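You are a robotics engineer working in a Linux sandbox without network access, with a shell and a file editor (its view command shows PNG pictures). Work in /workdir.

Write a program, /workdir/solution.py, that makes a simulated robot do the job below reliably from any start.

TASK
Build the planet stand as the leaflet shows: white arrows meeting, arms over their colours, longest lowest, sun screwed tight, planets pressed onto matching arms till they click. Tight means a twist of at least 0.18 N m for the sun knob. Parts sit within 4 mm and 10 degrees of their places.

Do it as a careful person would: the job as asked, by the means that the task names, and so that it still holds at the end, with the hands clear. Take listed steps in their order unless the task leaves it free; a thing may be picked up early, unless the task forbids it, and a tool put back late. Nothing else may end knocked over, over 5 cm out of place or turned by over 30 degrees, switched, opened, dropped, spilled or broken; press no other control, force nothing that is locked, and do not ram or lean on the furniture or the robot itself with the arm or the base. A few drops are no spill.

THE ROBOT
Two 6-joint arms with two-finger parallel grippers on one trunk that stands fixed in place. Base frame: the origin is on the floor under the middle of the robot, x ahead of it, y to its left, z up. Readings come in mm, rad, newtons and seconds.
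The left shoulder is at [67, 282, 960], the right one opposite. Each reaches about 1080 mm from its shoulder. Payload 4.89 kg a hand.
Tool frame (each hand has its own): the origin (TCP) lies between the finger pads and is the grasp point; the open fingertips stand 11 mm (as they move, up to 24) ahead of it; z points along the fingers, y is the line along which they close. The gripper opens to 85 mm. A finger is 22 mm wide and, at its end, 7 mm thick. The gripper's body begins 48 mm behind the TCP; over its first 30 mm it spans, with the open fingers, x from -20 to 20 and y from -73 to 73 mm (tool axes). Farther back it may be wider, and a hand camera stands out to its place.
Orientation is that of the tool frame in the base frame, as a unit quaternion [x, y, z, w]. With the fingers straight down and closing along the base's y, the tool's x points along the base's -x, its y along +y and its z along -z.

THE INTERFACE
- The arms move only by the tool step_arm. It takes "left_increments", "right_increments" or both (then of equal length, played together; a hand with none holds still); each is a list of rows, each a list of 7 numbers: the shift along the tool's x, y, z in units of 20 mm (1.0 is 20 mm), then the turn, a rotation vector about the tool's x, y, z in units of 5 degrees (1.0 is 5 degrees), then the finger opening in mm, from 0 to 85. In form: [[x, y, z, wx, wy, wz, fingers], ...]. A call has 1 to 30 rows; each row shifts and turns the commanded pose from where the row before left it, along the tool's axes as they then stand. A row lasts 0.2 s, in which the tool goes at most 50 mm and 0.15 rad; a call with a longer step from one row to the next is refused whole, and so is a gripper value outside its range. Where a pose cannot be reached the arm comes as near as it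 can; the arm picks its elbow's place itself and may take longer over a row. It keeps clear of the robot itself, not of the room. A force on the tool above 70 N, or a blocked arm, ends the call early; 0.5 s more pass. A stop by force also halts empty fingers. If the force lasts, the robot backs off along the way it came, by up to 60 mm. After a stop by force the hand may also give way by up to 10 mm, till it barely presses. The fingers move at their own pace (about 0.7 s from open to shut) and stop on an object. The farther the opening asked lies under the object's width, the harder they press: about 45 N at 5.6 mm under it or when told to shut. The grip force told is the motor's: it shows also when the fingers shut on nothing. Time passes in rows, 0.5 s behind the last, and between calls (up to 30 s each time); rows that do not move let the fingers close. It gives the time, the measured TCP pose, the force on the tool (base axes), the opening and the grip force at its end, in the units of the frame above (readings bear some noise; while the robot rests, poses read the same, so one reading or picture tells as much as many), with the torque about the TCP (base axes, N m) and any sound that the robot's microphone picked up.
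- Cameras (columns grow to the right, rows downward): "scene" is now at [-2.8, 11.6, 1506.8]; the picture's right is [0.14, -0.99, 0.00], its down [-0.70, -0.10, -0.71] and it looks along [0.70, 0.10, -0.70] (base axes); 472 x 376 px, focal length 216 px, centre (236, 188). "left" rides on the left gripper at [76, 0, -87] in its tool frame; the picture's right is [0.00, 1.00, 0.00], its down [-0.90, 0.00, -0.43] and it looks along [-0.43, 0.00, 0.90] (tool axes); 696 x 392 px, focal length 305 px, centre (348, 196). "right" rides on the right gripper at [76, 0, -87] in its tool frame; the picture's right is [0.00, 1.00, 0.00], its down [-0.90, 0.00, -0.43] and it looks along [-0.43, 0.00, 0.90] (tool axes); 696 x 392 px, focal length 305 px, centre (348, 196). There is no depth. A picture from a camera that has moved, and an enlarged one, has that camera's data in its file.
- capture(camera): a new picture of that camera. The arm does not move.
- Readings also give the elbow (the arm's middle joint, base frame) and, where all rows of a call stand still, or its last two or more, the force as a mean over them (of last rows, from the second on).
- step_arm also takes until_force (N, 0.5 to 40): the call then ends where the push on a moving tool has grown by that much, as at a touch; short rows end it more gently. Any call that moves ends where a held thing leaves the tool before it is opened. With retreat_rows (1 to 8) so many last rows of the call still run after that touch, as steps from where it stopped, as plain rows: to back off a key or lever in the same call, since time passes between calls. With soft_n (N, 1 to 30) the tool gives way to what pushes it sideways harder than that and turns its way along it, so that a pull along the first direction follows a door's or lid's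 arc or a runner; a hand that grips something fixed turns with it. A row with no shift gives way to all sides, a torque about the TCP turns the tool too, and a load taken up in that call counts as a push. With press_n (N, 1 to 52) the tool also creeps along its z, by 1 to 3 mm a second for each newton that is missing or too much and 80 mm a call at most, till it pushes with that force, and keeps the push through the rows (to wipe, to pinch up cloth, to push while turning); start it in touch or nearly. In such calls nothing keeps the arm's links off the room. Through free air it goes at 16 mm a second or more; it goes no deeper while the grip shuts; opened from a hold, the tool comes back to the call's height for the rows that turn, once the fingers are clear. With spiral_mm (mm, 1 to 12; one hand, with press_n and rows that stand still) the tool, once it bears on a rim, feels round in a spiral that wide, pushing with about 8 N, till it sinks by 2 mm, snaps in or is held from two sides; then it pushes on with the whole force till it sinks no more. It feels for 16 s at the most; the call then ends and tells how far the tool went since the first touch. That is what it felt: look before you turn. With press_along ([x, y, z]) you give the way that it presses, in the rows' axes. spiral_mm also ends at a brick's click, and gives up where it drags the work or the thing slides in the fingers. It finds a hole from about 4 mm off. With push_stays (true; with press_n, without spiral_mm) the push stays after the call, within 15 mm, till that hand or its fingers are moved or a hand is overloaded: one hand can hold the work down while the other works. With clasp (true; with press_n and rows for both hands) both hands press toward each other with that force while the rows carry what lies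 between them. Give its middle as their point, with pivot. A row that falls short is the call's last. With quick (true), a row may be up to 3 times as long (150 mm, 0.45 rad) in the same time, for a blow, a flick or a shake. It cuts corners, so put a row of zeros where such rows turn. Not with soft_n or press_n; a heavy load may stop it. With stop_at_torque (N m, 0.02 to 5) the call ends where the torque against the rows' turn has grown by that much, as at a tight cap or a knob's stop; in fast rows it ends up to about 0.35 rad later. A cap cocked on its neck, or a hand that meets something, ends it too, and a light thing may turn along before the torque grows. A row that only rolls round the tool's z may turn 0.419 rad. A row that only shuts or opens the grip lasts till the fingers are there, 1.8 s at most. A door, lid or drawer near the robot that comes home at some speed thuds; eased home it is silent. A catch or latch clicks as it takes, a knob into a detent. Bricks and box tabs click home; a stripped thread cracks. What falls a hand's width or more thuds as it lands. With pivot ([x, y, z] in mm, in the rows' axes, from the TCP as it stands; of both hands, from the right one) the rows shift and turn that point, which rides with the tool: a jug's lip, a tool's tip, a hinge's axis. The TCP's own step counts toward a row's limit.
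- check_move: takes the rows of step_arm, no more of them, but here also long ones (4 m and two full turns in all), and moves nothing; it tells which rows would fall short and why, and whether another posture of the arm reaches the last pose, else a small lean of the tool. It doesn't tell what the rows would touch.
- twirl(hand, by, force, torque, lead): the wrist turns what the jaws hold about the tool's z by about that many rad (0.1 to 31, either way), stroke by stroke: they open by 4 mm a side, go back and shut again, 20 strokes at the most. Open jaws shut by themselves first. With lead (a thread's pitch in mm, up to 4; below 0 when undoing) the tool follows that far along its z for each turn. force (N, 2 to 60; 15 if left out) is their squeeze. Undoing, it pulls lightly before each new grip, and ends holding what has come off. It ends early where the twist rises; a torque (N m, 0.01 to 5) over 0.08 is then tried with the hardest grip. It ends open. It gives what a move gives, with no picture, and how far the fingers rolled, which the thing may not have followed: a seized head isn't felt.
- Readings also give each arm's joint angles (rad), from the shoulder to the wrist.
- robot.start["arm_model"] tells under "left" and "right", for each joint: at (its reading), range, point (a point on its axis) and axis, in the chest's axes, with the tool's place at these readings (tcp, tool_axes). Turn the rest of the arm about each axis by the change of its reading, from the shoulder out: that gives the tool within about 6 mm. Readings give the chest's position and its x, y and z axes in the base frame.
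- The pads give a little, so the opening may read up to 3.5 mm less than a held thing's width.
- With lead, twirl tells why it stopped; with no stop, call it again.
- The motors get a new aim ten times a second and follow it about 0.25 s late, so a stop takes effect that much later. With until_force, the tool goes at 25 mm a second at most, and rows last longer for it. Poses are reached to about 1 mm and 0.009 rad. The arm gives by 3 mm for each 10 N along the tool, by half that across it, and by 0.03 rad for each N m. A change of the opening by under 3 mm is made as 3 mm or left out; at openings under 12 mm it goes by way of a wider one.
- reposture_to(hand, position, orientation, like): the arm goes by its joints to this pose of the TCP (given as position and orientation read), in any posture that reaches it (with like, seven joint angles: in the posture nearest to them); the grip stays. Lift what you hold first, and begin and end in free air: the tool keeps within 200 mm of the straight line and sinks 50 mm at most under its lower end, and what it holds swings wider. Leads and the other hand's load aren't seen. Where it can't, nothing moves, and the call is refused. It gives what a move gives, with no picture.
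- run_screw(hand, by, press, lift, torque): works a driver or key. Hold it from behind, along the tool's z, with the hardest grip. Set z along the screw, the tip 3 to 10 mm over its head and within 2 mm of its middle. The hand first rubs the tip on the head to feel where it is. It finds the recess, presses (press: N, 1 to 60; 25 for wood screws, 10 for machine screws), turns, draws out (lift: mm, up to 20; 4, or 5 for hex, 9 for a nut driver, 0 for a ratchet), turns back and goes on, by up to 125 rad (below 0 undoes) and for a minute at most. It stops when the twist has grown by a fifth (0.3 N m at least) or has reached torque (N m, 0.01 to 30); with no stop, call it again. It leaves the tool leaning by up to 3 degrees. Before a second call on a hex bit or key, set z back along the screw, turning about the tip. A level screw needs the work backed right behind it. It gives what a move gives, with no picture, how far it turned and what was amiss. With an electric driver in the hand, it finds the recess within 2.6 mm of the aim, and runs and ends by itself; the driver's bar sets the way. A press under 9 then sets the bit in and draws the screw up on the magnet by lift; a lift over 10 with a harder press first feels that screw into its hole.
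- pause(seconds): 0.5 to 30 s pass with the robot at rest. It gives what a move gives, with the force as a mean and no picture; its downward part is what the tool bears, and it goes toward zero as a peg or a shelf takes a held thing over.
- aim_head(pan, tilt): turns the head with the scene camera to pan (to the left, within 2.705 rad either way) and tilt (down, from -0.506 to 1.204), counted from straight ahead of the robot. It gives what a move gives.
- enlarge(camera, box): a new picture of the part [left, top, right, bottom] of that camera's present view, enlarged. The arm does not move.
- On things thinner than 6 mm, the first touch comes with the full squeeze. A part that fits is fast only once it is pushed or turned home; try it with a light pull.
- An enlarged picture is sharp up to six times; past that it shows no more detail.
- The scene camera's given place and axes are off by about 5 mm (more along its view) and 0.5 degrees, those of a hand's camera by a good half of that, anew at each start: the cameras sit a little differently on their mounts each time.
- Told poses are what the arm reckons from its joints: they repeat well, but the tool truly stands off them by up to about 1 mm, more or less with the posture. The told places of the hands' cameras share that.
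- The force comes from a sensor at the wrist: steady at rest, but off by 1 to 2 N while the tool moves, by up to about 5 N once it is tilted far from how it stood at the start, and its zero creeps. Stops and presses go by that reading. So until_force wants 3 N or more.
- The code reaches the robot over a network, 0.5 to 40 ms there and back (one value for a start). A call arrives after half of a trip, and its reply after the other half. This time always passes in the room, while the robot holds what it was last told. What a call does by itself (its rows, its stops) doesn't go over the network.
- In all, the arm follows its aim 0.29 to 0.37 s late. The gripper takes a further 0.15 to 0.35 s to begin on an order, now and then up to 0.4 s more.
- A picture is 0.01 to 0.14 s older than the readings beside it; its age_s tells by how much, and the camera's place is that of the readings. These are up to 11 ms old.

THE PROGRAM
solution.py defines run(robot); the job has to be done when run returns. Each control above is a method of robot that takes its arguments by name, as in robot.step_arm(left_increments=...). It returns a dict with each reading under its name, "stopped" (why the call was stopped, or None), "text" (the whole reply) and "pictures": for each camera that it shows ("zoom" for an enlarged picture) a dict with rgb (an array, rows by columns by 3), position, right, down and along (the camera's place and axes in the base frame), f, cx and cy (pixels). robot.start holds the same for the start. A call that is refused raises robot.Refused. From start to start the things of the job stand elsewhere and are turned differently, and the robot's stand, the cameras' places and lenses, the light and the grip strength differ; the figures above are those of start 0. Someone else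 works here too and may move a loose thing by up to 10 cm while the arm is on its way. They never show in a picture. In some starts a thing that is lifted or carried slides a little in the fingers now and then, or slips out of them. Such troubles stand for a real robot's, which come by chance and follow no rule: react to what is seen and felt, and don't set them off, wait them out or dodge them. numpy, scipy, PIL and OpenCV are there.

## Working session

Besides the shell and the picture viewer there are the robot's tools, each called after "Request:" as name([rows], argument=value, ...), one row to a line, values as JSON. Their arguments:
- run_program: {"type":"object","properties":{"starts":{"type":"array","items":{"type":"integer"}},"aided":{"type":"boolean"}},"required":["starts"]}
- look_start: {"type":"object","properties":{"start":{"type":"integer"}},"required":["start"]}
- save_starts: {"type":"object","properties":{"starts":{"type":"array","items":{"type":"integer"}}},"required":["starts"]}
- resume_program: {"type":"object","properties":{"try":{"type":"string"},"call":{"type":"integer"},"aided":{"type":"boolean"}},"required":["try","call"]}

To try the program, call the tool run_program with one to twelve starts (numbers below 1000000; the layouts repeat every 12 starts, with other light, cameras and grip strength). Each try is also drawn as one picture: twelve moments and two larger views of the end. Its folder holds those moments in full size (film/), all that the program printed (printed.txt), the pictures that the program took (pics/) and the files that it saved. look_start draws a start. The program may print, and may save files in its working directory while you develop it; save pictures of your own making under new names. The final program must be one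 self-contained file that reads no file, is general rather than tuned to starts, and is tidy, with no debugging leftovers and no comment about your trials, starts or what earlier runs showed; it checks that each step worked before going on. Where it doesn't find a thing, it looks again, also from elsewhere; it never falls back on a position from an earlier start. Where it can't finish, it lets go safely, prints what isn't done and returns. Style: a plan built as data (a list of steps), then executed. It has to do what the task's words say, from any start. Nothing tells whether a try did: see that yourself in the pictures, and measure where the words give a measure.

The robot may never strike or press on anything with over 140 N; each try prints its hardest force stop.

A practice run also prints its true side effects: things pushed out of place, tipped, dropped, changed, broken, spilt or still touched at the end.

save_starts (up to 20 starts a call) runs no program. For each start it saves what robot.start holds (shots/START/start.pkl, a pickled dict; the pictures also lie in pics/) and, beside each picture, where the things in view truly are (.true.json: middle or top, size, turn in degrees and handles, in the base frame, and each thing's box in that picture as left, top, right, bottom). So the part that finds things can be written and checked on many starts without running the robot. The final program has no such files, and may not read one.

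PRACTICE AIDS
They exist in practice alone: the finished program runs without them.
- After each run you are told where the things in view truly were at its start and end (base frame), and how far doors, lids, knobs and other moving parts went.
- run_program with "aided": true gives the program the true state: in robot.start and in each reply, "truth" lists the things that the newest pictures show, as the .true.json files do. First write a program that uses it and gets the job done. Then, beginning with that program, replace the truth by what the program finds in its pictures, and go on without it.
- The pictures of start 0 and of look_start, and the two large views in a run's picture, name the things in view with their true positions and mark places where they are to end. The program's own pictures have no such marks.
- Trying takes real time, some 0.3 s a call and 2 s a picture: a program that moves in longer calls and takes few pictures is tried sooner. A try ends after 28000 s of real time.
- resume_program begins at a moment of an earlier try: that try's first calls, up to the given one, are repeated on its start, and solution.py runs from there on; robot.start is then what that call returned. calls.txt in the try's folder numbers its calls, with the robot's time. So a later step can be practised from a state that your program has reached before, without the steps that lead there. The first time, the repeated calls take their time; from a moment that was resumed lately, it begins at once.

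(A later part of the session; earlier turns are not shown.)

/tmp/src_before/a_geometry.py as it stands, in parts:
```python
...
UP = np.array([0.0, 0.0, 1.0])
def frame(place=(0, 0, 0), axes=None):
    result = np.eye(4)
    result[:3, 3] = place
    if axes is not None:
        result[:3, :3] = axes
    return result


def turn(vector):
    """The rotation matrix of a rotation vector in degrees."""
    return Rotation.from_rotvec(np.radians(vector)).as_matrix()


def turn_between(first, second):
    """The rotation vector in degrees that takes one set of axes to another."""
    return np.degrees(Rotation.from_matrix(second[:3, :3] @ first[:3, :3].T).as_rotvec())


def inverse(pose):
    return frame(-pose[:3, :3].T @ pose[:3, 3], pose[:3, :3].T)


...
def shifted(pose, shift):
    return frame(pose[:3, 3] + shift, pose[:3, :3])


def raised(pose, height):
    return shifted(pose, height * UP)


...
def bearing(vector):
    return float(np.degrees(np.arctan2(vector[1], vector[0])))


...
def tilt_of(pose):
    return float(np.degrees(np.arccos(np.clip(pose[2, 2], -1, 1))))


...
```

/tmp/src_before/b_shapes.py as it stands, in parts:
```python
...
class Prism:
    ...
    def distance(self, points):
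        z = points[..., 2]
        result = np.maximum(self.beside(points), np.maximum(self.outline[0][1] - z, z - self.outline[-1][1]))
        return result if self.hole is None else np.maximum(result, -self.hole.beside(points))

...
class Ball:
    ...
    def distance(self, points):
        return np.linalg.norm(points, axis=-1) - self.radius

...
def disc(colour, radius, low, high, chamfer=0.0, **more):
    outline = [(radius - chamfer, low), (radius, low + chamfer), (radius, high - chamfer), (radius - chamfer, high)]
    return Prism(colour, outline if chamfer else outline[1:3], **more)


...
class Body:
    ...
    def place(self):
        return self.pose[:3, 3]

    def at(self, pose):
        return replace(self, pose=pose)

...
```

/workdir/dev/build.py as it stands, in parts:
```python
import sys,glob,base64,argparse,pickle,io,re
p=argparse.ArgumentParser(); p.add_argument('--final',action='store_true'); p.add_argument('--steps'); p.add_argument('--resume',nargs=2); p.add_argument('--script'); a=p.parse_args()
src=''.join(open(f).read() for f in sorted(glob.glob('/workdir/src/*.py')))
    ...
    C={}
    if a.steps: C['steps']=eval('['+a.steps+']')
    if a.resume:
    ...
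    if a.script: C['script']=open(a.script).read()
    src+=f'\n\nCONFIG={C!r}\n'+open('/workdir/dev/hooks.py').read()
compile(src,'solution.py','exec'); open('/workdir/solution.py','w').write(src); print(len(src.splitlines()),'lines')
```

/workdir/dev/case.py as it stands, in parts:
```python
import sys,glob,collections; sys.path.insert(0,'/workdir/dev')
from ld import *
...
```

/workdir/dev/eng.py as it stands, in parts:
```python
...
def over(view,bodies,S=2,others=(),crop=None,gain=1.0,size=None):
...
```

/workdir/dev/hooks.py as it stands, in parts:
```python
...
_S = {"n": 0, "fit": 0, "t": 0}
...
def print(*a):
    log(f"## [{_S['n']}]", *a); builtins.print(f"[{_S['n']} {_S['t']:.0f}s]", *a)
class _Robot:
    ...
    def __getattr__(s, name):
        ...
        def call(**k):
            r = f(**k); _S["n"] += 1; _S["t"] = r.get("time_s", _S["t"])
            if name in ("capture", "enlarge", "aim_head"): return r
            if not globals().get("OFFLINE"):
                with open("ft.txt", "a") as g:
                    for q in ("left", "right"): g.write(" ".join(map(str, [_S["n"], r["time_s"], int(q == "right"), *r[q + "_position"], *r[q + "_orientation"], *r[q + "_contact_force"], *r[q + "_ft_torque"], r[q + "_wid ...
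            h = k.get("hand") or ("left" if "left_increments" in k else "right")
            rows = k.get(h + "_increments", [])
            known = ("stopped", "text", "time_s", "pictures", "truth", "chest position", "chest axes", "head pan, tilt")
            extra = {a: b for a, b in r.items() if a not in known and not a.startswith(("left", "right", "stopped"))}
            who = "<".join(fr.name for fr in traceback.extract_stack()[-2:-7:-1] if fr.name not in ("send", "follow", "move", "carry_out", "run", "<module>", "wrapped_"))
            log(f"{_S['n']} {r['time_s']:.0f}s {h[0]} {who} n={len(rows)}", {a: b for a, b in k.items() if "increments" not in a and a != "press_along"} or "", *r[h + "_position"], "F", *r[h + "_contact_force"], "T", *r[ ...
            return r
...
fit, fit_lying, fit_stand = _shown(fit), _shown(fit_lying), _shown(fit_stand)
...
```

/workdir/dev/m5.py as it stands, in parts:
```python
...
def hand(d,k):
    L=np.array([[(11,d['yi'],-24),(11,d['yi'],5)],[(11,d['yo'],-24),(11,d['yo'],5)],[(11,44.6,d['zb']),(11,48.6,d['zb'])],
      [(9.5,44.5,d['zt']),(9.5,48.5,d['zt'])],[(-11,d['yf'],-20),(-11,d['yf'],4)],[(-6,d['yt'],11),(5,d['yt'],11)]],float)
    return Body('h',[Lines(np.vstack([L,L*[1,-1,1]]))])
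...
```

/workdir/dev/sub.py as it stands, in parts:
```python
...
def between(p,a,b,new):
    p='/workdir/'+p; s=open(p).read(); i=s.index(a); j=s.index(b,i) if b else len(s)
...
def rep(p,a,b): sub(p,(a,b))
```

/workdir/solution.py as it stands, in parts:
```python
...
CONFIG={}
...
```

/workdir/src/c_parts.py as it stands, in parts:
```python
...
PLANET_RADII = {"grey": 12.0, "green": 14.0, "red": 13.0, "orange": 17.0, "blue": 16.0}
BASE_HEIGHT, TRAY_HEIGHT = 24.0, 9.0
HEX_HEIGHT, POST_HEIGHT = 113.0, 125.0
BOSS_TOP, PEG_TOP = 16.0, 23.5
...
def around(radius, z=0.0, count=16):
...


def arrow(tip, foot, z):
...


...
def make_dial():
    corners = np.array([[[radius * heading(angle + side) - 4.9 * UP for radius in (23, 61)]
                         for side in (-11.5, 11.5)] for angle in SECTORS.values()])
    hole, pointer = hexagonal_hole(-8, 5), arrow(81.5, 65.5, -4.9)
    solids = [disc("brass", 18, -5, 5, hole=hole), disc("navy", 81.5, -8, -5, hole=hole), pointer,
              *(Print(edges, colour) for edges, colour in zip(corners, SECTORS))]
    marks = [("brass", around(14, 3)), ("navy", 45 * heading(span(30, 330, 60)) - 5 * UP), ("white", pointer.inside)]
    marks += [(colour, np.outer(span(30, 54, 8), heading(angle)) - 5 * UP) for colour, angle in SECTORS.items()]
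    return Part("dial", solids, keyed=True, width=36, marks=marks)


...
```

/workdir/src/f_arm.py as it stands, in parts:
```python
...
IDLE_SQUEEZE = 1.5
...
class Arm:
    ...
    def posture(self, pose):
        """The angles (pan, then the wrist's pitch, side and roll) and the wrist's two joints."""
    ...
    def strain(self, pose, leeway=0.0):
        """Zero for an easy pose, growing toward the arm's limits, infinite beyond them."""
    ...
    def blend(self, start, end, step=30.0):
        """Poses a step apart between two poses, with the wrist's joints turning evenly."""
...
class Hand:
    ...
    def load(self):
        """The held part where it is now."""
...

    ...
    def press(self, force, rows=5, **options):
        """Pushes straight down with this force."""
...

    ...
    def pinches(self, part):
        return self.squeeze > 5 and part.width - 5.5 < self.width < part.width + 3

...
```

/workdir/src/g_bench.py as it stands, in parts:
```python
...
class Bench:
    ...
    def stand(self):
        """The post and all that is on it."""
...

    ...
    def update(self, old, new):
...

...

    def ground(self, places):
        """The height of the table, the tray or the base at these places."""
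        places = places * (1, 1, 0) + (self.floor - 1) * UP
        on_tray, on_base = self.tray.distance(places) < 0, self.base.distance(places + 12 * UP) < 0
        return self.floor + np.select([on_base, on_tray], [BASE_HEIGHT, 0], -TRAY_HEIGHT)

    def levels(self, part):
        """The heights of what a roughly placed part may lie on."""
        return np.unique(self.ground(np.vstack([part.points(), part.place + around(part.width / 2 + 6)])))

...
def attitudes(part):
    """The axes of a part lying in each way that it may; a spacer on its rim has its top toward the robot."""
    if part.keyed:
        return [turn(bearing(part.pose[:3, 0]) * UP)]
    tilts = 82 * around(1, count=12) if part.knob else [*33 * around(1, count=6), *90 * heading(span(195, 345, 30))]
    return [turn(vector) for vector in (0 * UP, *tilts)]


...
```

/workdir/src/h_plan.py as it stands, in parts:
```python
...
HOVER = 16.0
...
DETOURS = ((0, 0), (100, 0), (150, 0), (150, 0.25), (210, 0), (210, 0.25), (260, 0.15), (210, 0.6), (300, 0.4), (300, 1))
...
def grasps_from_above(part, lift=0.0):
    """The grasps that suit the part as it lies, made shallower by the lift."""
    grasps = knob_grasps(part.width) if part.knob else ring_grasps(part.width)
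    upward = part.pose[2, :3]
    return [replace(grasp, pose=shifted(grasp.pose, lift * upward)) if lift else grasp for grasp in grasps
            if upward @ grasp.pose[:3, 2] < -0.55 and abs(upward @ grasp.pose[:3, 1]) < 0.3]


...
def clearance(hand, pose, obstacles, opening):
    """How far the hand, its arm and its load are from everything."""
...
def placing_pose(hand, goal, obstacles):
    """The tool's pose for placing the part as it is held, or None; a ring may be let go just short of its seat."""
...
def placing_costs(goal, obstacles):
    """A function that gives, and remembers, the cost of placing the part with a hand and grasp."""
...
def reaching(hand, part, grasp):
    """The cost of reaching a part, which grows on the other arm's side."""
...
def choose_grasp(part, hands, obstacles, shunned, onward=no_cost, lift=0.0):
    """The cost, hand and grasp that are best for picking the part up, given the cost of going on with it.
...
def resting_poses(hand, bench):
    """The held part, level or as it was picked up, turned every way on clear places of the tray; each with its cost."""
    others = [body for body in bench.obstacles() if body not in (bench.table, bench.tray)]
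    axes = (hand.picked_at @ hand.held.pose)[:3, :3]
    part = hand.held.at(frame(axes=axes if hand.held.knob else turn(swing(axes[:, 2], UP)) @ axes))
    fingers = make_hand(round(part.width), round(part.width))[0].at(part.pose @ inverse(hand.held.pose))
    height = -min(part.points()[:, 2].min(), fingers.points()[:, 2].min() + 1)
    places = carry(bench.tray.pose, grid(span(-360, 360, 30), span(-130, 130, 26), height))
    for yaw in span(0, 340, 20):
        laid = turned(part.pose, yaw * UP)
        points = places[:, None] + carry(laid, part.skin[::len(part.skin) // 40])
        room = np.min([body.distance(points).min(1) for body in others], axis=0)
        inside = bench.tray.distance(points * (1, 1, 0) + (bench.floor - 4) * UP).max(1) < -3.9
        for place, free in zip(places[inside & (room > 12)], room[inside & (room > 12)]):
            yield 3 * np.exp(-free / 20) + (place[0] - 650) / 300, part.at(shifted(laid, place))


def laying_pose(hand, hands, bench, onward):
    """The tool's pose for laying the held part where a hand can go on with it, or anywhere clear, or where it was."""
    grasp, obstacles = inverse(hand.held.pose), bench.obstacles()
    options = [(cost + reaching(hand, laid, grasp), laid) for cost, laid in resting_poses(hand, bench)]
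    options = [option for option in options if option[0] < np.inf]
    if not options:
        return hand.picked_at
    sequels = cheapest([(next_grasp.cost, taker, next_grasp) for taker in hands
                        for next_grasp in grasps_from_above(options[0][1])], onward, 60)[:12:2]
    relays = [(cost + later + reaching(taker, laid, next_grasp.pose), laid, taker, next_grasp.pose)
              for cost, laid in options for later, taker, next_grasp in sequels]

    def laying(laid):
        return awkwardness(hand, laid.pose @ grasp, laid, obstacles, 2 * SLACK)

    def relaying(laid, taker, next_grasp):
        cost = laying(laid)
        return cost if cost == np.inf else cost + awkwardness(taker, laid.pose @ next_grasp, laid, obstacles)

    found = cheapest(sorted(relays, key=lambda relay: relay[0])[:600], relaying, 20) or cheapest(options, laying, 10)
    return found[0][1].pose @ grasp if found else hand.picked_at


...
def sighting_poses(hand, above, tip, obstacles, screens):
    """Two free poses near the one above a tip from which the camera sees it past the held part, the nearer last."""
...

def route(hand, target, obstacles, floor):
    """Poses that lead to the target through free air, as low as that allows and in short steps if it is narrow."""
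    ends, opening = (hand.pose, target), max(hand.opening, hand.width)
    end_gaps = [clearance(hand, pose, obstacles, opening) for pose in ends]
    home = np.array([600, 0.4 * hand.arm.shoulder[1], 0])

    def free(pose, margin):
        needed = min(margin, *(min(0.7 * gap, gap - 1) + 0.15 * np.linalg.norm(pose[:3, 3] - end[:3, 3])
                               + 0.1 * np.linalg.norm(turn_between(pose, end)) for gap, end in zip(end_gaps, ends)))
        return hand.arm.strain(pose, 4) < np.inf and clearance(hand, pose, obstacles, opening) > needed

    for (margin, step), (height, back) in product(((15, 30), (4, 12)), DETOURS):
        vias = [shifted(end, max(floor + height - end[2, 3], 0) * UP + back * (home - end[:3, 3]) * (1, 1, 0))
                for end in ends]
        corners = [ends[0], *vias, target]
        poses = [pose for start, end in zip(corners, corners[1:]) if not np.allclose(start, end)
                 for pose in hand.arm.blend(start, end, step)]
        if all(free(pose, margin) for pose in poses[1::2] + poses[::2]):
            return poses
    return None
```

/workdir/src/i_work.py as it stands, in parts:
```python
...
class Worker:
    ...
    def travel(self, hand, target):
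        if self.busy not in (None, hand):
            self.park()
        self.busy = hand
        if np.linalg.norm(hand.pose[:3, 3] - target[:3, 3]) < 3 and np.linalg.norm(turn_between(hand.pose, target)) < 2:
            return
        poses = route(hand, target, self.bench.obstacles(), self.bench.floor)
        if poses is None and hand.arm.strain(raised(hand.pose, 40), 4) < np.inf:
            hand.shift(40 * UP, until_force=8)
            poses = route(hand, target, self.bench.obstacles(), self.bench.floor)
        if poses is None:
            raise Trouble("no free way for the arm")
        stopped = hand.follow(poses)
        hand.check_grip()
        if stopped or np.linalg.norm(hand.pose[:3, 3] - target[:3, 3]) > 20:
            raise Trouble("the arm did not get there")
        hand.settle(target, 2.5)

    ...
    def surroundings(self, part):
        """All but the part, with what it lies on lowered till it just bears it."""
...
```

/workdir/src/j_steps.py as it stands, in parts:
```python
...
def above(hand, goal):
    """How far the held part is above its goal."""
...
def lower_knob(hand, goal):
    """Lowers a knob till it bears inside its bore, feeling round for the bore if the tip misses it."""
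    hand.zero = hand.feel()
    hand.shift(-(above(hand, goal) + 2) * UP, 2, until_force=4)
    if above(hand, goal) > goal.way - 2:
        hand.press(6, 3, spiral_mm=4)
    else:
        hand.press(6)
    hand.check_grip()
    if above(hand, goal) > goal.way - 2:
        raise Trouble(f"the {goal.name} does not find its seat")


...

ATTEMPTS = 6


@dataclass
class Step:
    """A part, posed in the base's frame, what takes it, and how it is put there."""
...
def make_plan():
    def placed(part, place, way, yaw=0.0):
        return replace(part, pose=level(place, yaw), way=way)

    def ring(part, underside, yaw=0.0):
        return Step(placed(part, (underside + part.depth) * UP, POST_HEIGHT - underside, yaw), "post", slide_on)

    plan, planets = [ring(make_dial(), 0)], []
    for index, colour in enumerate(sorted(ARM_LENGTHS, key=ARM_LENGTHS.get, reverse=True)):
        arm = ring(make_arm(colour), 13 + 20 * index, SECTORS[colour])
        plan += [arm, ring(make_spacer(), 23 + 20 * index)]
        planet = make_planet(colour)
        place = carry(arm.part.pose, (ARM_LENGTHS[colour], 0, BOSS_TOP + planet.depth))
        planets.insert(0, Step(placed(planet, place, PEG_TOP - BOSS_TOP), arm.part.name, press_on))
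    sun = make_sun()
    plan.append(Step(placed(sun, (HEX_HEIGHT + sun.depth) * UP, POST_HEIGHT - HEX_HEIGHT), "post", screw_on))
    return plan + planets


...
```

```bash
cd /workdir && sed -n '/==== step 12/,/==== step 13/p' runs/029_start41/log.txt | tail -16 | cut -c1-260; for s in 40 42 43 46 47; do grep -B2 "spiral_mm" runs/029_start$s/log.txt | sed 's/ T .* w / w /; s/{.the .* tool went since the first touch.//' | cut -c1-190; done
```

```text
   fit147 check_hold grey planet q=0.74 at [859.76 -23.03 930.29] d [3.11 0.16 0.44] rot [  3.58 -11.46  -0.02] tilt 12.1 yaw 133.8
585 912s l settle<line_up n=2  840.4 -26.6 929.4 F -0.9 0.7 0.5 T -0.18 -0.07 0.04 w 22.8 29.0  
586 913s l settle<line_up n=1  841.4 -26.5 929.6 F -1.2 0.6 0.6 T -0.15 -0.09 0.05 w 22.8 28.8  
587 914s l settle<line_up n=1  840.7 -26.4 929.8 F -0.7 1.3 0.6 T -0.22 -0.05 -0.01 w 22.8 29.1  
588 915s l rest<feel<lower_knob<press_on n=3  840.6 -26.4 929.8 F -0.7 0.9 0.5 T -0.18 -0.06 0.03 w 22.8 28.4  
589 917s l shift<lower_knob n=7 {'until_force': 4} 840.4 -26.5 925.0 F -0.8 0.8 1.8 T -0.16 -0.1 0.04 w 22.8 28.5 stopped in row 6 (left hand): FORCE 
590 924s l rest<press<lower_knob<press_on n=3 {'press_n': 6.5, 'spiral_mm': 4} 842.4 -25.0 919.5 F -0.3 0.2 2.8 T -0.18 -0.03 0.06 w 22.8 28.8 stopped in row 3 (left hand): it sank and bears again, or is held from {'the left tool went since the first touch': [
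591 926s l rest<press<press_on n=6 {'press_n': 14.5} 842.6 -25.2 918.0 F -0.5 1.2 13.6 T -0.15 -0.13 0.08 w 22.8 28.8  
592 928s l rest<press<press_on n=6 {'press_n': 19.5} 843.2 -25.2 917.3 F 2.5 1.5 18.5 T -0.17 -0.18 0.04 w 22.8 28.7  
593 930s l rest<press<press_on n=6 {'press_n': 24.5} 843.0 -25.0 916.1 F 2.2 1.0 22.8 T -0.1 -0.33 0.06 w 22.8 28.8  
594 932s l rest<press<press_on n=6 {'press_n': 30.5} 843.1 -26.6 906.0 F 1.6 -2.3 21.7 T -0.09 -0.33 0.0 w 22.8 28.6  {'heard': 'snap'}
595 933s l rest<feel<ease<press_on n=3  843.1 -26.6 905.9 F 1.9 -2.4 20.7 T -0.08 -0.39 0.0 w 22.4 28.7  
596 934s l shift<ease n=1  843.4 -26.6 906.0 F 0.3 -1.7 10.7 T -0.24 -0.26 0.08 w 22.8 29.1  
597 936s l rest<grip<let_go<press_on n=1  843.4 -26.6 906.0 F -1.0 0.4 0.7 T -0.14 -0.1 0.08 w 34.0 0.0  
598 937s l shift<let_go n=2  843.3 -25.6 940.0 F -0.9 0.4 0.3 T -0.15 -0.12 0.06 w 34.0 0.0  
==== step 13 green planet call 598 time 937.1
433 584s l rest<feel<lower_knob<catch_thread n=3  857.0 76.7 936.5 F -2.3 2.4 0.4 w 39.5 35.6  
434 585s l shift<lower_knob n=9 {'until_force': 4} 857.2 76.7 934.2 F -1.6 2.3 2.2 w 39.5 36.2 stopped in row 4 (left hand): FORCE 
435 593s l rest<press<lower_knob<catch_thread n=3 {'press_n': 6.4, 'spiral_mm': 4} 854.3 78.2 929.2 F -1.6 1.4 2.3 w 39.5 35.3 stopped in row 3 (left hand): it sank and bears again, or is he
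--
589 901s l rest<feel<lower_knob<press_on n=3  853.6 24.3 931.8 F -0.1 0.1 0.2 w 22.8 36.1  
590 903s l shift<lower_knob n=7 {'until_force': 4} 854.2 24.8 926.6 F 2.0 0.5 1.0 w 22.8 36.3 stopped in row 5 (left hand): FORCE 
591 910s l rest<press<lower_knob<press_on n=3 {'press_n': 6.2, 'spiral_mm': 4} 855.6 24.5 922.2 F -0.2 0.2 3.5 w 22.8 35.8 stopped in row 3 (left hand): it sank and bears again, or is held f
--
700 1120s r rest<feel<lower_knob<press_on n=3  949.0 22.6 868.8 F 2.8 1.6 -0.5 w 32.5 36.1  
701 1122s r shift<lower_knob n=7 {'until_force': 4} 948.6 22.2 864.8 F 1.7 0.7 -1.1 w 32.5 35.7 stopped in row 5 (right hand): FORCE 
702 1127s r rest<press<lower_knob<press_on n=3 {'press_n': 5.5, 'spiral_mm': 4} 947.1 21.2 861.3 F 3.5 2.1 1.5 w 32.5 35.6 stopped in row 3 (right hand): it sank and bears again, or is held 
378 545s l rest<feel<lower_knob<catch_thread n=3  856.7 77.8 936.9 F 2.3 0.1 -1.6 w 39.6 42.9  
379 546s l shift<lower_knob n=9 {'until_force': 4} 856.5 77.2 934.7 F 2.7 -0.1 -0.4 w 39.6 42.4 stopped in row 5 (left hand): FORCE 
380 552s l rest<press<lower_knob<catch_thread n=3 {'press_n': 4.4, 'spiral_mm': 4} 854.4 78.9 929.7 F 3.3 -0.3 0.1 w 39.6 42.2 stopped in row 3 (left hand): it sank and bears again, or is he
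--
657 1084s r rest<feel<lower_knob<press_on n=3  944.8 21.6 868.1 F -0.5 -0.6 -0.2 w 32.0 43.2  
658 1086s r shift<lower_knob n=7 {'until_force': 4} 945.2 22.0 864.5 F 0.3 0.5 0.2 w 32.0 42.9 stopped in row 5 (right hand): FORCE 
659 1092s r rest<press<lower_knob<press_on n=3 {'press_n': 5.8, 'spiral_mm': 4} 946.5 22.5 859.7 F -0.9 -0.4 2.2 w 32.0 42.5 stopped in row 3 (right hand): it sank and bears again, or is hel
--
688 1141s l rest<feel<lower_knob<press_on n=3  850.1 207.8 850.0 F 0.8 -1.3 -0.5 w 30.8 42.7  
689 1143s l shift<lower_knob n=7 {'until_force': 4} 849.4 207.9 844.1 F 0.9 -0.8 0.3 w 30.8 42.2 stopped in row 6 (left hand): FORCE 
690 1150s l rest<press<lower_knob<press_on n=3 {'press_n': 5.5, 'spiral_mm': 4} 847.9 208.3 839.0 F 1.5 -1.6 0.9 w 30.8 42.4 stopped in row 3 (left hand): it sank and bears again, or is held
560 895s l rest<feel<lower_knob<press_on n=3  842.1 73.2 924.7 F -0.5 -0.3 -3.4 w 23.2 43.4  
561 896s l shift<lower_knob n=7 {'until_force': 4} 842.7 73.6 920.4 F 1.1 -0.5 -2.8 w 23.2 43.9 stopped in row 5 (left hand): FORCE 
562 902s l rest<press<lower_knob<press_on n=3 {'press_n': 2.6, 'spiral_mm': 4} 844.1 74.3 915.1 F 0.3 -0.2 -2.2 w 23.2 43.7 stopped in row 3 (left hand): it sank and bears again, or is held 
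--
614 972s l rest<feel<lower_knob<press_on n=3  923.0 177.9 908.9 F 2.2 1.7 -1.6 w 27.1 44.2  
615 973s l shift<lower_knob n=7 {'until_force': 4} 923.3 178.5 904.3 F 2.5 3.1 -1.1 w 27.1 44.1 stopped in row 6 (left hand): FORCE 
616 979s l rest<press<lower_knob<press_on n=3 {'press_n': 4.4, 'spiral_mm': 4} 923.0 179.3 900.1 F 2.9 1.3 -0.6 w 26.8 44.2 stopped in row 3 (left hand): it sank and bears again, or is held 
--
671 1075s r rest<feel<lower_knob<press_on n=3  768.6 87.0 885.6 F 3.9 -1.2 -3.8 w 24.8 43.9  
672 1077s r shift<lower_knob n=7 {'until_force': 4} 768.7 87.4 881.1 F 3.1 -0.5 -4.5 w 24.8 43.5 stopped in row 5 (right hand): FORCE 
673 1083s r rest<press<lower_knob<press_on n=3 {'press_n': 2.2, 'spiral_mm': 4} 769.9 88.0 877.1 F 2.3 -0.1 -2.6 w 24.8 43.7 stopped in row 3 (right hand): it sank and bears again, or is hel
--
702 1150s r rest<feel<lower_knob<press_on n=3  945.6 65.9 868.2 F 2.5 0.4 -3.9 w 31.9 44.0  
703 1151s r shift<lower_knob n=8 {'until_force': 4} 945.1 66.9 863.6 F 2.8 1.5 -3.9 w 31.9 43.9 stopped in row 5 (right hand): FORCE 
704 1158s r rest<press<lower_knob<press_on n=3 {'press_n': 2.1, 'spiral_mm': 4} 945.9 67.2 858.5 F 3.7 1.3 -2.5 w 31.9 43.8 stopped in row 3 (right hand): it sank and bears again, or is held
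345 487s l rest<feel<lower_knob<catch_thread n=3  903.1 -21.0 936.0 F -2.2 1.0 2.1 w 39.6 25.0  
346 488s l shift<lower_knob n=9 {'until_force': 4} 903.3 -20.1 932.3 F -2.9 2.2 2.9 w 39.6 25.2 stopped in row 5 (left hand): FORCE 
347 493s l rest<press<lower_knob<catch_thread n=3 {'press_n': 8.1, 'spiral_mm': 4} 902.4 -19.2 928.7 F -0.6 -0.1 3.5 w 39.6 24.8 stopped in row 3 (left hand): it sank and bears again, or is 
--
544 850s l rest<feel<lower_knob<press_on n=3  889.7 -76.6 925.8 F -2.1 1.3 3.1 w 23.5 25.2  
545 852s l shift<lower_knob n=7 {'until_force': 4} 889.6 -76.7 922.1 F -1.2 1.0 3.9 w 23.5 25.5 stopped in row 5 (left hand): FORCE 
546 856s l rest<press<lower_knob<press_on n=3 {'press_n': 9.1, 'spiral_mm': 4} 892.3 -75.4 916.1 F -1.2 0.7 6.4 w 23.5 24.1 stopped in row 3 (left hand): it sank and bears again, or is held 
683 1134s l rest<feel<lower_knob<press_on n=3  847.4 256.9 849.5 F 1.7 2.7 -0.4 w 30.9 28.9  
684 1135s l shift<lower_knob n=7 {'until_force': 4} 848.1 256.7 844.4 F 1.4 2.1 -0.5 w 30.9 29.2 stopped in row 6 (left hand): FORCE 
685 1142s l rest<press<lower_knob<press_on n=3 {'press_n': 5.6, 'spiral_mm': 4} 849.5 256.6 839.5 F 1.0 2.0 1.9 w 30.3 28.5 stopped in row 3 (left hand): it sank and bears again, or is held 
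```

View /workdir/runs/029_start41/film.png

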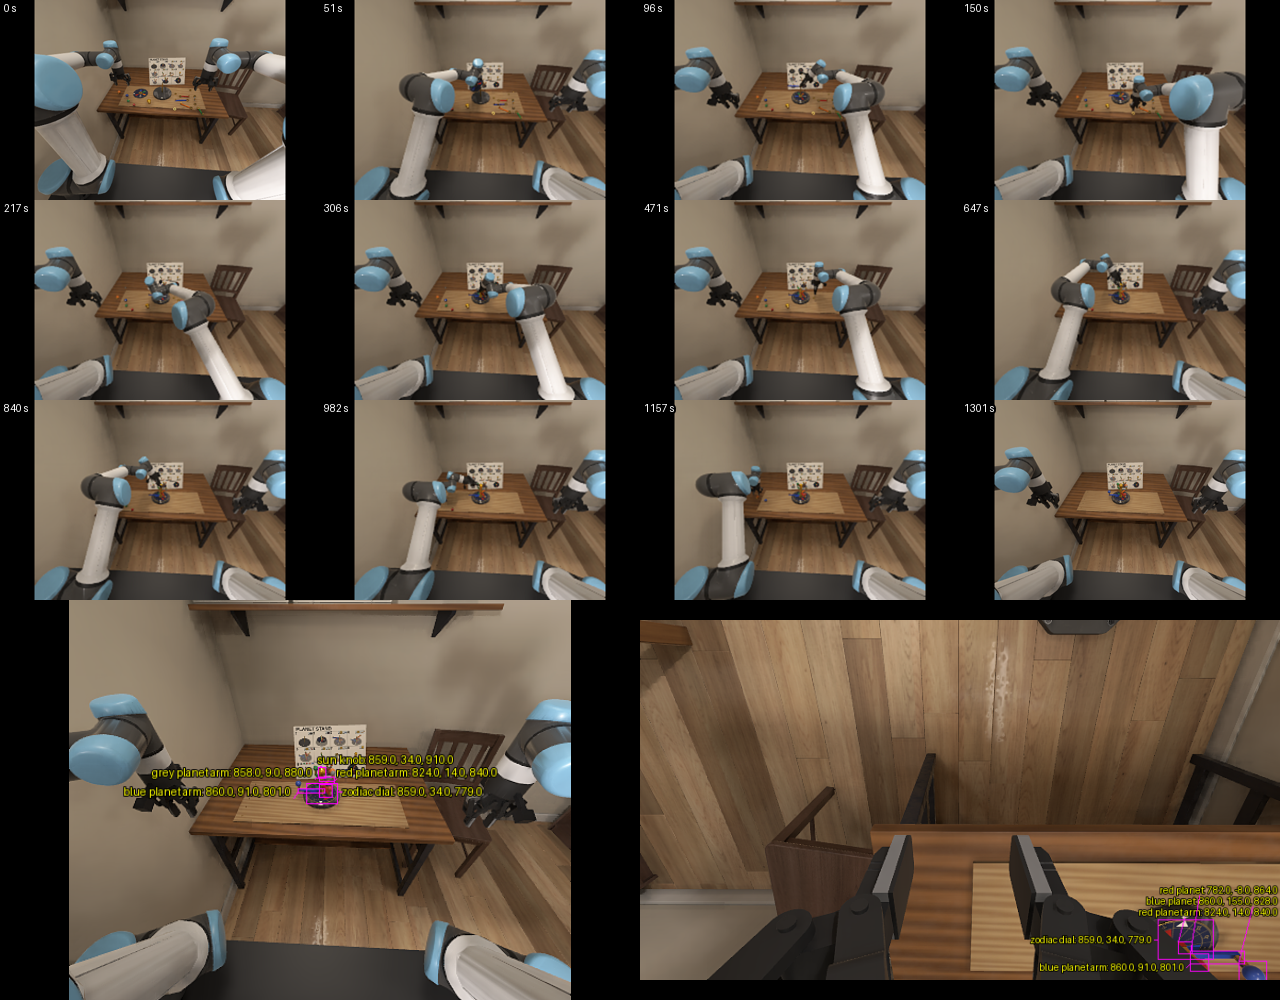

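```bash
cd /workdir && cp -r src /tmp/src_029 && cat > /tmp/p5.py <<'EOF'
import sys; sys.path.insert(0,'/workdir/dev')
from sub import *
I='src/i_work.py'; J='src/j_steps.py'; H='src/h_plan.py'; F='src/f_arm.py'; G='src/g_bench.py'; C='src/c_parts.py'
rep(F,"return self.squeeze > 5 and","return self.squeeze > IDLE_SQUEEZE and")
rep(H,"grasp.pose[:3, 2] < -0.55 and","grasp.pose[:3, 2] < -0.45 and")
between(H,"def route(",None,'''def ways(hand, target, floor):
    """Ways to the target, as corner poses: on low for a share of the way, with or without turning, then up and over."""
    start, home = hand.pose, np.array([600, 0.4 * hand.arm.shoulder[1], 0])
    start_pan, end_pan = (hand.arm.posture(pose)[0][0] for pose in (start, target))

    def lifted(pose, height, back):
        return shifted(pose, max(floor + height - pose[2, 3], 0) * UP + back * (home - pose[:3, 3]) * (1, 1, 0))

    for share, (model, pan) in product((0, 0.35, 0.6), ((start, start_pan), (target, end_pan))):
        low = frame(start[:3, 3] + share * (target - start)[:3, 3] * (1, 1, 0),
                    turn((start_pan + share * (end_pan - start_pan) - pan) * UP) @ model[:3, :3])
        for detour in DETOURS:
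            for rise in (lifted(low, *detour), low)[:1 + (detour[0] > 0)]:
                yield start, low, rise, lifted(target, *detour), target


def route(hand, target, bench):
    """Poses that lead to the target through free air, in short steps if it is narrow.

    A part is carried slowly, and as low and as far from the table's front edge as there is room for.
    """
    ends, opening, obstacles = (hand.pose, target), max(hand.opening, hand.width), bench.obstacles()
    end_gaps = [clearance(hand, pose, obstacles, opening) for pose in ends]
    known = {}

    def free(pose, margin):
        if pose.tobytes() not in known:
            known[pose.tobytes()] = clearance(hand, pose, obstacles, opening) if hand.arm.strain(pose, 4) < np.inf else -99
        needed = min(margin, *(min(0.7 * gap, gap - 1) + 0.15 * np.linalg.norm(pose[:3, 3] - end[:3, 3])
                               + 0.1 * np.linalg.norm(turn_between(pose, end)) for gap, end in zip(end_gaps, ends)))
        return known[pose.tobytes()] > needed

    def cost(poses):
        x, _, z = np.transpose([pose[:3, 3] for pose in poses])
        hazard = np.maximum(z - bench.floor - 70, 0) + np.maximum(bench.tray.place[0] - 90 - x, 0)
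        return len(poses) + (hand.held is not None) * hazard.sum() / 15

    for margin, step in ((15, 30 if hand.held is None else 20), (4, 12)):
        options = [[pose for start, end in zip(corners, corners[1:]) if not np.allclose(start, end)
                    for pose in hand.arm.blend(start, end, step)] for corners in ways(hand, target, bench.floor)]
        for poses in sorted(options, key=cost):
            order = sorted(range(len(poses)), key=lambda index: (poses[index].tobytes() not in known, index % 4))
            if all(free(poses[index], margin) for index in order):
                return poses
    return None


''')
rep(I,"route(hand, target, self.bench.obstacles(), self.bench.floor)","route(hand, target, self.bench)")
rep(H,"(place[0] - 650) / 300","abs(place[0] - bench.tray.place[0] + 40) / 200")
rep(H,"cost + later + reaching(taker, laid, next_grasp.pose)","cost + later + 2 * reaching(taker, laid, next_grasp.pose)")
rep(J,'''    if above(hand, goal) > goal.way - 2:
        hand.press(6, 3, spiral_mm=4)
    else:
        hand.press(6)
''','''    hand.press(5)
    if above(hand, goal) > goal.way - 2:
        hand.press(6, 3, spiral_mm=4)
''')
rep(J,"plan, planets = [ring(make_dial(), 0)], []","plan, planets = [ring(make_dial(), 0)], {}")
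rep(J,"planets.insert(0, Step(placed(planet, place, PEG_TOP - BOSS_TOP), arm.part.name, press_on))","planets[colour] = Step(placed(planet, place, PEG_TOP - BOSS_TOP), arm.part.name, press_on)")
rep(J,"    return plan + planets\n","    return plan + [planets[colour] for colour in FARTHEST_FIRST]\n")
rep(J,"ATTEMPTS = 6\n",'ATTEMPTS = 6\nFARTHEST_FIRST = ("orange", "green", "grey", "red", "blue")\n')
EOF
python3 /tmp/p5.py && cat > /tmp/t7.py <<'EOF'
import sys,collections; sys.path.insert(0,'/workdir/dev')
from ld import *
def setpose(h,pose,width):
    h.reply=dict(h.reply); h.reply[h.side+'_position']=pose[:3,3]; h.reply[h.side+'_orientation']=Rotation.from_matrix(pose[:3,:3]).as_quat(); h.reply[h.side+'_width']=width
def desc(poses):
    if poses is None: return 'NO ROUTE'
    P=np.array([p[:3,3] for p in poses]); return f"n={len(P)} z "+' '.join(f"{z:.0f}" for z in P[::max(len(P)//8,1),2]-749)+f" end {P[-1,2]-749:.0f} minx {P[:,0].min():.0f}"
plan=make_plan()
for s in map(int,sys.argv[1:]):
  w,n,parts=load(f'/workdir/runs/029_start{s}/state12.pkl'); b=w.bench
  log=open(f'/workdir/runs/029_start{s}/log.txt').read()
  for st in plan[12:]:
    name=st.part.name; import re
    m=re.search(r'fit(\d+) locate '+name,log); part=load(f'/workdir/runs/029_start{s}/fits/{int(m.group(1)):03d}.pkl')[4][0]
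    b.update(next((p for p in b.loose if p.name==name),None),part)
    goal=st.part.at(b.base.pose@st.part.pose); print(s,name,part.place.round(),round(tilt_of(part.pose)))
    for relays in range(3):
        obs=w.surroundings(part); t=time.time()
        cost,h,g=choose_grasp(part,w.hands,obs,[],placing_costs(goal,obs)); direct=cost<9+3*relays
        if not direct:
            for lift in (0,2,3.5):
                c2,h,g=choose_grasp(part,w.hands,obs,[],lift=lift)
                if h: break
        if h is None: print('   no grasp'); break
        h.picked_at=part.pose@g.pose; h.held=part.at(inverse(g.pose)); h.opening=0; b.update(part,None); setpose(h,raised(h.picked_at,40),part.width)
        if direct:
            pose=placing_pose(h,goal,b.obstacles()); holder=next(x for x in b.stand() if x.name==st.holder)
            stops=sighting_poses(h,raised(pose,goal.way+HOVER),goal.place+(goal.way-goal.depth)*UP,b.obstacles(),[p for p in b.built if p is not holder])
            t1=time.time(); r=route(h,stops[0],b); print('   direct',round(cost,1),h.side,tuple(map(int,g.style)),len(stops),desc(r),f"{t1-t:.1f}s {time.time()-t1:.1f}s"); h.held=None; break
        target=laying_pose(h,w.hands,b,placing_costs(goal,b.obstacles())); t1=time.time(); r=route(h,raised(target,30),b)
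        part=h.held.at(target@h.held.pose); print('   relay',h.side,tuple(map(int,g.style)),part.place.round(),desc(r),f"{t1-t:.1f}s {time.time()-t1:.1f}s"); h.held=None; b.update(None,part)
    b.built.append(goal); b.update(part,None)
EOF
(python3 /tmp/t7.py 44 37 > /tmp/o1.txt 2>&1 & python3 /tmp/t7.py 46 41 > /tmp/o2.txt 2>&1; wait); cat /tmp/o1.txt /tmp/o2.txt
```

```text
44 orange planet [824. 447. 765.] 89
   direct 5.1 left (30, 180) 2 n=104 z 63 63 63 63 63 97 209 209 end 152 minx 816 2.7s 7.7s
44 green planet [758. 325. 761.] 95
   direct 3.8 left (60, 180) 2 n=35 z 64 64 64 64 64 64 64 113 161 end 185 minx 768 3.0s 0.9s
44 grey planet [953. 527. 761.] 73
   direct 5.2 left (60, 195) 2 n=47 z 68 68 68 68 68 68 108 148 187 203 end 203 minx 800 4.5s 1.4s
44 red planet [660. 331. 752.] 68
   direct 2.7 left (60, 195) 2 n=51 z 60 60 72 86 101 115 130 145 159 end 164 minx 668 2.6s 0.6s
44 blue planet [841. 572. 756.] 69
   direct 2.0 left (60, 195) 2 n=38 z 61 61 61 61 61 61 61 61 79 117 end 126 minx 841 2.5s 0.5s
37 orange planet [714. 307. 765.] 90
   relay left (70, 180) [ 716. -116.  765.] n=61 z 68 68 68 68 68 68 78 88 98 end 59 minx 712 8.2s 0.7s
   direct 2.3 right (50, 180) 2 n=41 z 67 67 67 67 67 119 207 228 149 end 149 minx 711 2.5s 1.1s
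37 green planet [754. 489. 752.] 76
   direct 3.6 left (60, 180) 2 n=28 z 58 58 58 71 90 109 128 147 166 185 end 185 minx 764 2.4s 0.4s
37 grey planet [837. 420. 762.] 71
   direct 4.3 left (70, 180) 2 n=37 z 69 69 74 96 117 138 159 180 201 201 end 201 minx 763 2.6s 0.9s
37 red planet [686. 485. 750.] 72
   direct 1.7 left (70, 180) 2 n=24 z 62 75 88 101 114 127 140 153 end 162 minx 689 2.0s 0.5s
37 blue planet [719. 175. 763.] 89
   direct 1.1 left (70, 180) 2 n=20 z 71 76 82 87 93 99 104 110 115 121 end 124 minx 728 3.6s 1.3s
46 orange planet [848. 427. 757.] 87
   relay left (100, -30) [740.  14. 765.] n=24 z 63 68 73 78 83 89 94 99 end 59 minx 743 11.1s 0.5s
   direct 3.3 right (50, 180) 2 n=34 z 74 102 131 159 188 216 245 227 164 end 148 minx 738 1.8s 0.8s
46 green planet [772. 388. 761.] 95
   relay left (90, 180) [818. 134. 762.] n=24 z 68 68 68 68 68 68 66 62 end 58 minx 774 6.6s 0.4s
   direct 3.9 left (60, 180) 2 n=45 z 68 82 95 108 121 134 147 161 174 end 184 minx 815 2.2s 0.8s
46 grey planet [789. 264. 761.] 70
   direct 2.1 left (60, 180) 2 n=31 z 69 69 69 69 69 69 86 136 186 203 203 end 203 minx 794 2.3s 0.7s
46 red planet [737. 228. 761.] 71
   direct 1.0 left (70, 180) 2 n=33 z 68 68 72 87 102 116 131 146 161 end 161 minx 742 2.5s 0.5s
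46 blue planet [965. 425. 755.] 92
   relay left (100, 30) [818. 254. 764.] n=37 z 61 60 60 60 60 60 59 59 59 59 end 59 minx 820 4.3s 0.7s
   direct 1.2 left (60, 180) 2 n=38 z 67 67 67 67 67 67 67 67 67 114 end 126 minx 813 3.8s 0.7s
41 orange planet [849. 508. 756.] 90
   relay left (90, 180) [ 766. -144.  766.] n=37 z 63 75 87 99 111 123 135 147 111 60 end 60 minx 723 10.2s 1.1s
   direct 2.1 right (50, 180) 2 n=63 z 67 67 67 67 67 67 67 103 186 end 149 minx 760 5.7s 2.2s
41 green planet [714. 369. 761.] 91
   direct 5.1 left (60, 180) 2 n=64 z 65 65 65 65 65 65 65 111 end 185 minx 707 3.1s 1.2s
41 grey planet [1028.  469.  752.] 93
   direct 4.7 left (60, 180) 2 n=39 z 62 78 95 112 129 145 162 179 196 204 end 204 minx 763 3.0s 1.3s
41 red planet [670. 295. 757.] 74
   direct 2.7 left (70, 195) 2 n=49 z 64 64 72 87 102 117 132 147 162 end 162 minx 673 3.8s 1.1s
41 blue planet [789. 396. 765.] 88
   direct 1.7 left (70, 180) 2 n=38 z 71 76 82 88 94 100 105 111 117 123 end 124 minx 786 1.9s 0.9s
```

```bash
cd /workdir && cat > /tmp/p6.py <<'EOF'
import sys; sys.path.insert(0,'/workdir/dev')
from sub import *
I='src/i_work.py'; J='src/j_steps.py'; H='src/h_plan.py'; F='src/f_arm.py'; G='src/g_bench.py'; C='src/c_parts.py'
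between(G,"    def ground(","    def levels(",'''    def ground(self, places):
        """The height of the table, the tray, the base or the dial on it at these places."""
        places = places * (1, 1, 0) + (self.floor - 1) * UP
        on_tray, on_base = self.tray.distance(places) < 0, self.base.distance(places + 12 * UP) < 0
        on_dial = (np.linalg.norm((places - self.base.place)[:, :2], axis=1) < DIAL_RADIUS) & bool(self.built)
        return self.floor + np.select([on_dial, on_base, on_tray], [BASE_HEIGHT + 3, BASE_HEIGHT, 0], -TRAY_HEIGHT)

''')
rep(C,"BASE_HEIGHT, TRAY_HEIGHT = 24.0, 9.0\n","BASE_HEIGHT, TRAY_HEIGHT, DIAL_RADIUS = 24.0, 9.0, 81.5\n")
rep(C,"arrow(81.5, 65.5","arrow(DIAL_RADIUS, 65.5"); rep(C,'disc("navy", 81.5,','disc("navy", DIAL_RADIUS,')
rep(G,'''        return [turn(bearing(part.pose[:3, 0]) * UP)]
''','''        return [turn(bearing(part.pose[:3, 0]) * UP) @ turn(tilt) for tilt in (0 * UP, *12 * around(1, count=4))]
''')
K='dev/hooks.py'
rep(K,"            r = f(**k); _S","""            if name == "step_arm" and CONFIG.get("drops"):
                names = [fr.name for fr in traceback.extract_stack()]; rng = _S.setdefault("rng", np.random.default_rng(int(abs(sum(s.start["right_position"])) * 10) + CONFIG.get("seed", 0)))
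                if "pick_up" in names: _S["fresh"] = True
                elif "travel" in names and _S.pop("fresh", False):
                    rows = k.get("left_increments") or k.get("right_increments")
                    if rows[0][6] == 0 and len(rows) > 6 and rng.random() < CONFIG["drops"]:
                        i = rng.integers(0, min(len(rows) - 5, 16)); del rows[i + 7:]; log("   TEST DROP at row", i)
                        for row in rows[i:i + 5]: row[6] = _S["w"] + 14
                        rows += [[0] * 7] * 3
            r = f(**k); _S""")
rep(K,"""            rows = k.get(h + "_increments", [])
""","""            rows = k.get(h + "_increments", []); _S["w"] = r[h + "_width"]
""")
B='dev/build.py'
rep(B,"p.add_argument('--script');","p.add_argument('--script'); p.add_argument('--drops',type=float);")
rep(B,"    if a.steps:","    if a.drops: C['drops']=a.drops\n    if a.steps:")
EOF
python3 /tmp/p6.py && python3 /tmp/t1.py | grep fit_lying && python3 dev/build.py --drops 0.25
```

```text
6 13 fit_lying green planet old [793.66 522.79 751.82] 0.89 new [793.68 522.8  751.79] 0.9 tilt 75 [740.1 749.1] 1.8
9 13 fit_lying green planet old [998.56 391.3  751.49] 0.92 new [998.61 391.3  751.42] 0.94 tilt 76 [738.35 747.35] 1.7
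7 14 fit_lying red planet old [644.23 292.17 751.97] 0.93 new [644.24 292.15 751.94] 0.93 tilt 73 [740.43 749.43] 1.2
5 6 fit_lying spacer old [ 984.05 -339.53  751.06] 0.91 new [ 983.51 -339.88  752.15] 0.95 tilt 41 [739.06 748.06] 2.7
4 1 fit_lying blue arm old [ 646.8  -196.05  749.97] 0.88 new [ 646.27 -196.26  752.99] 0.9 tilt 0 [738.98 747.98] 0.2
8 10 fit_lying spacer old [ 843.74 -203.64  756.6 ] 0.41 new [ 842.27 -205.33  759.78] 0.89 tilt 90 [749.01] 1.6
2086 lines
```

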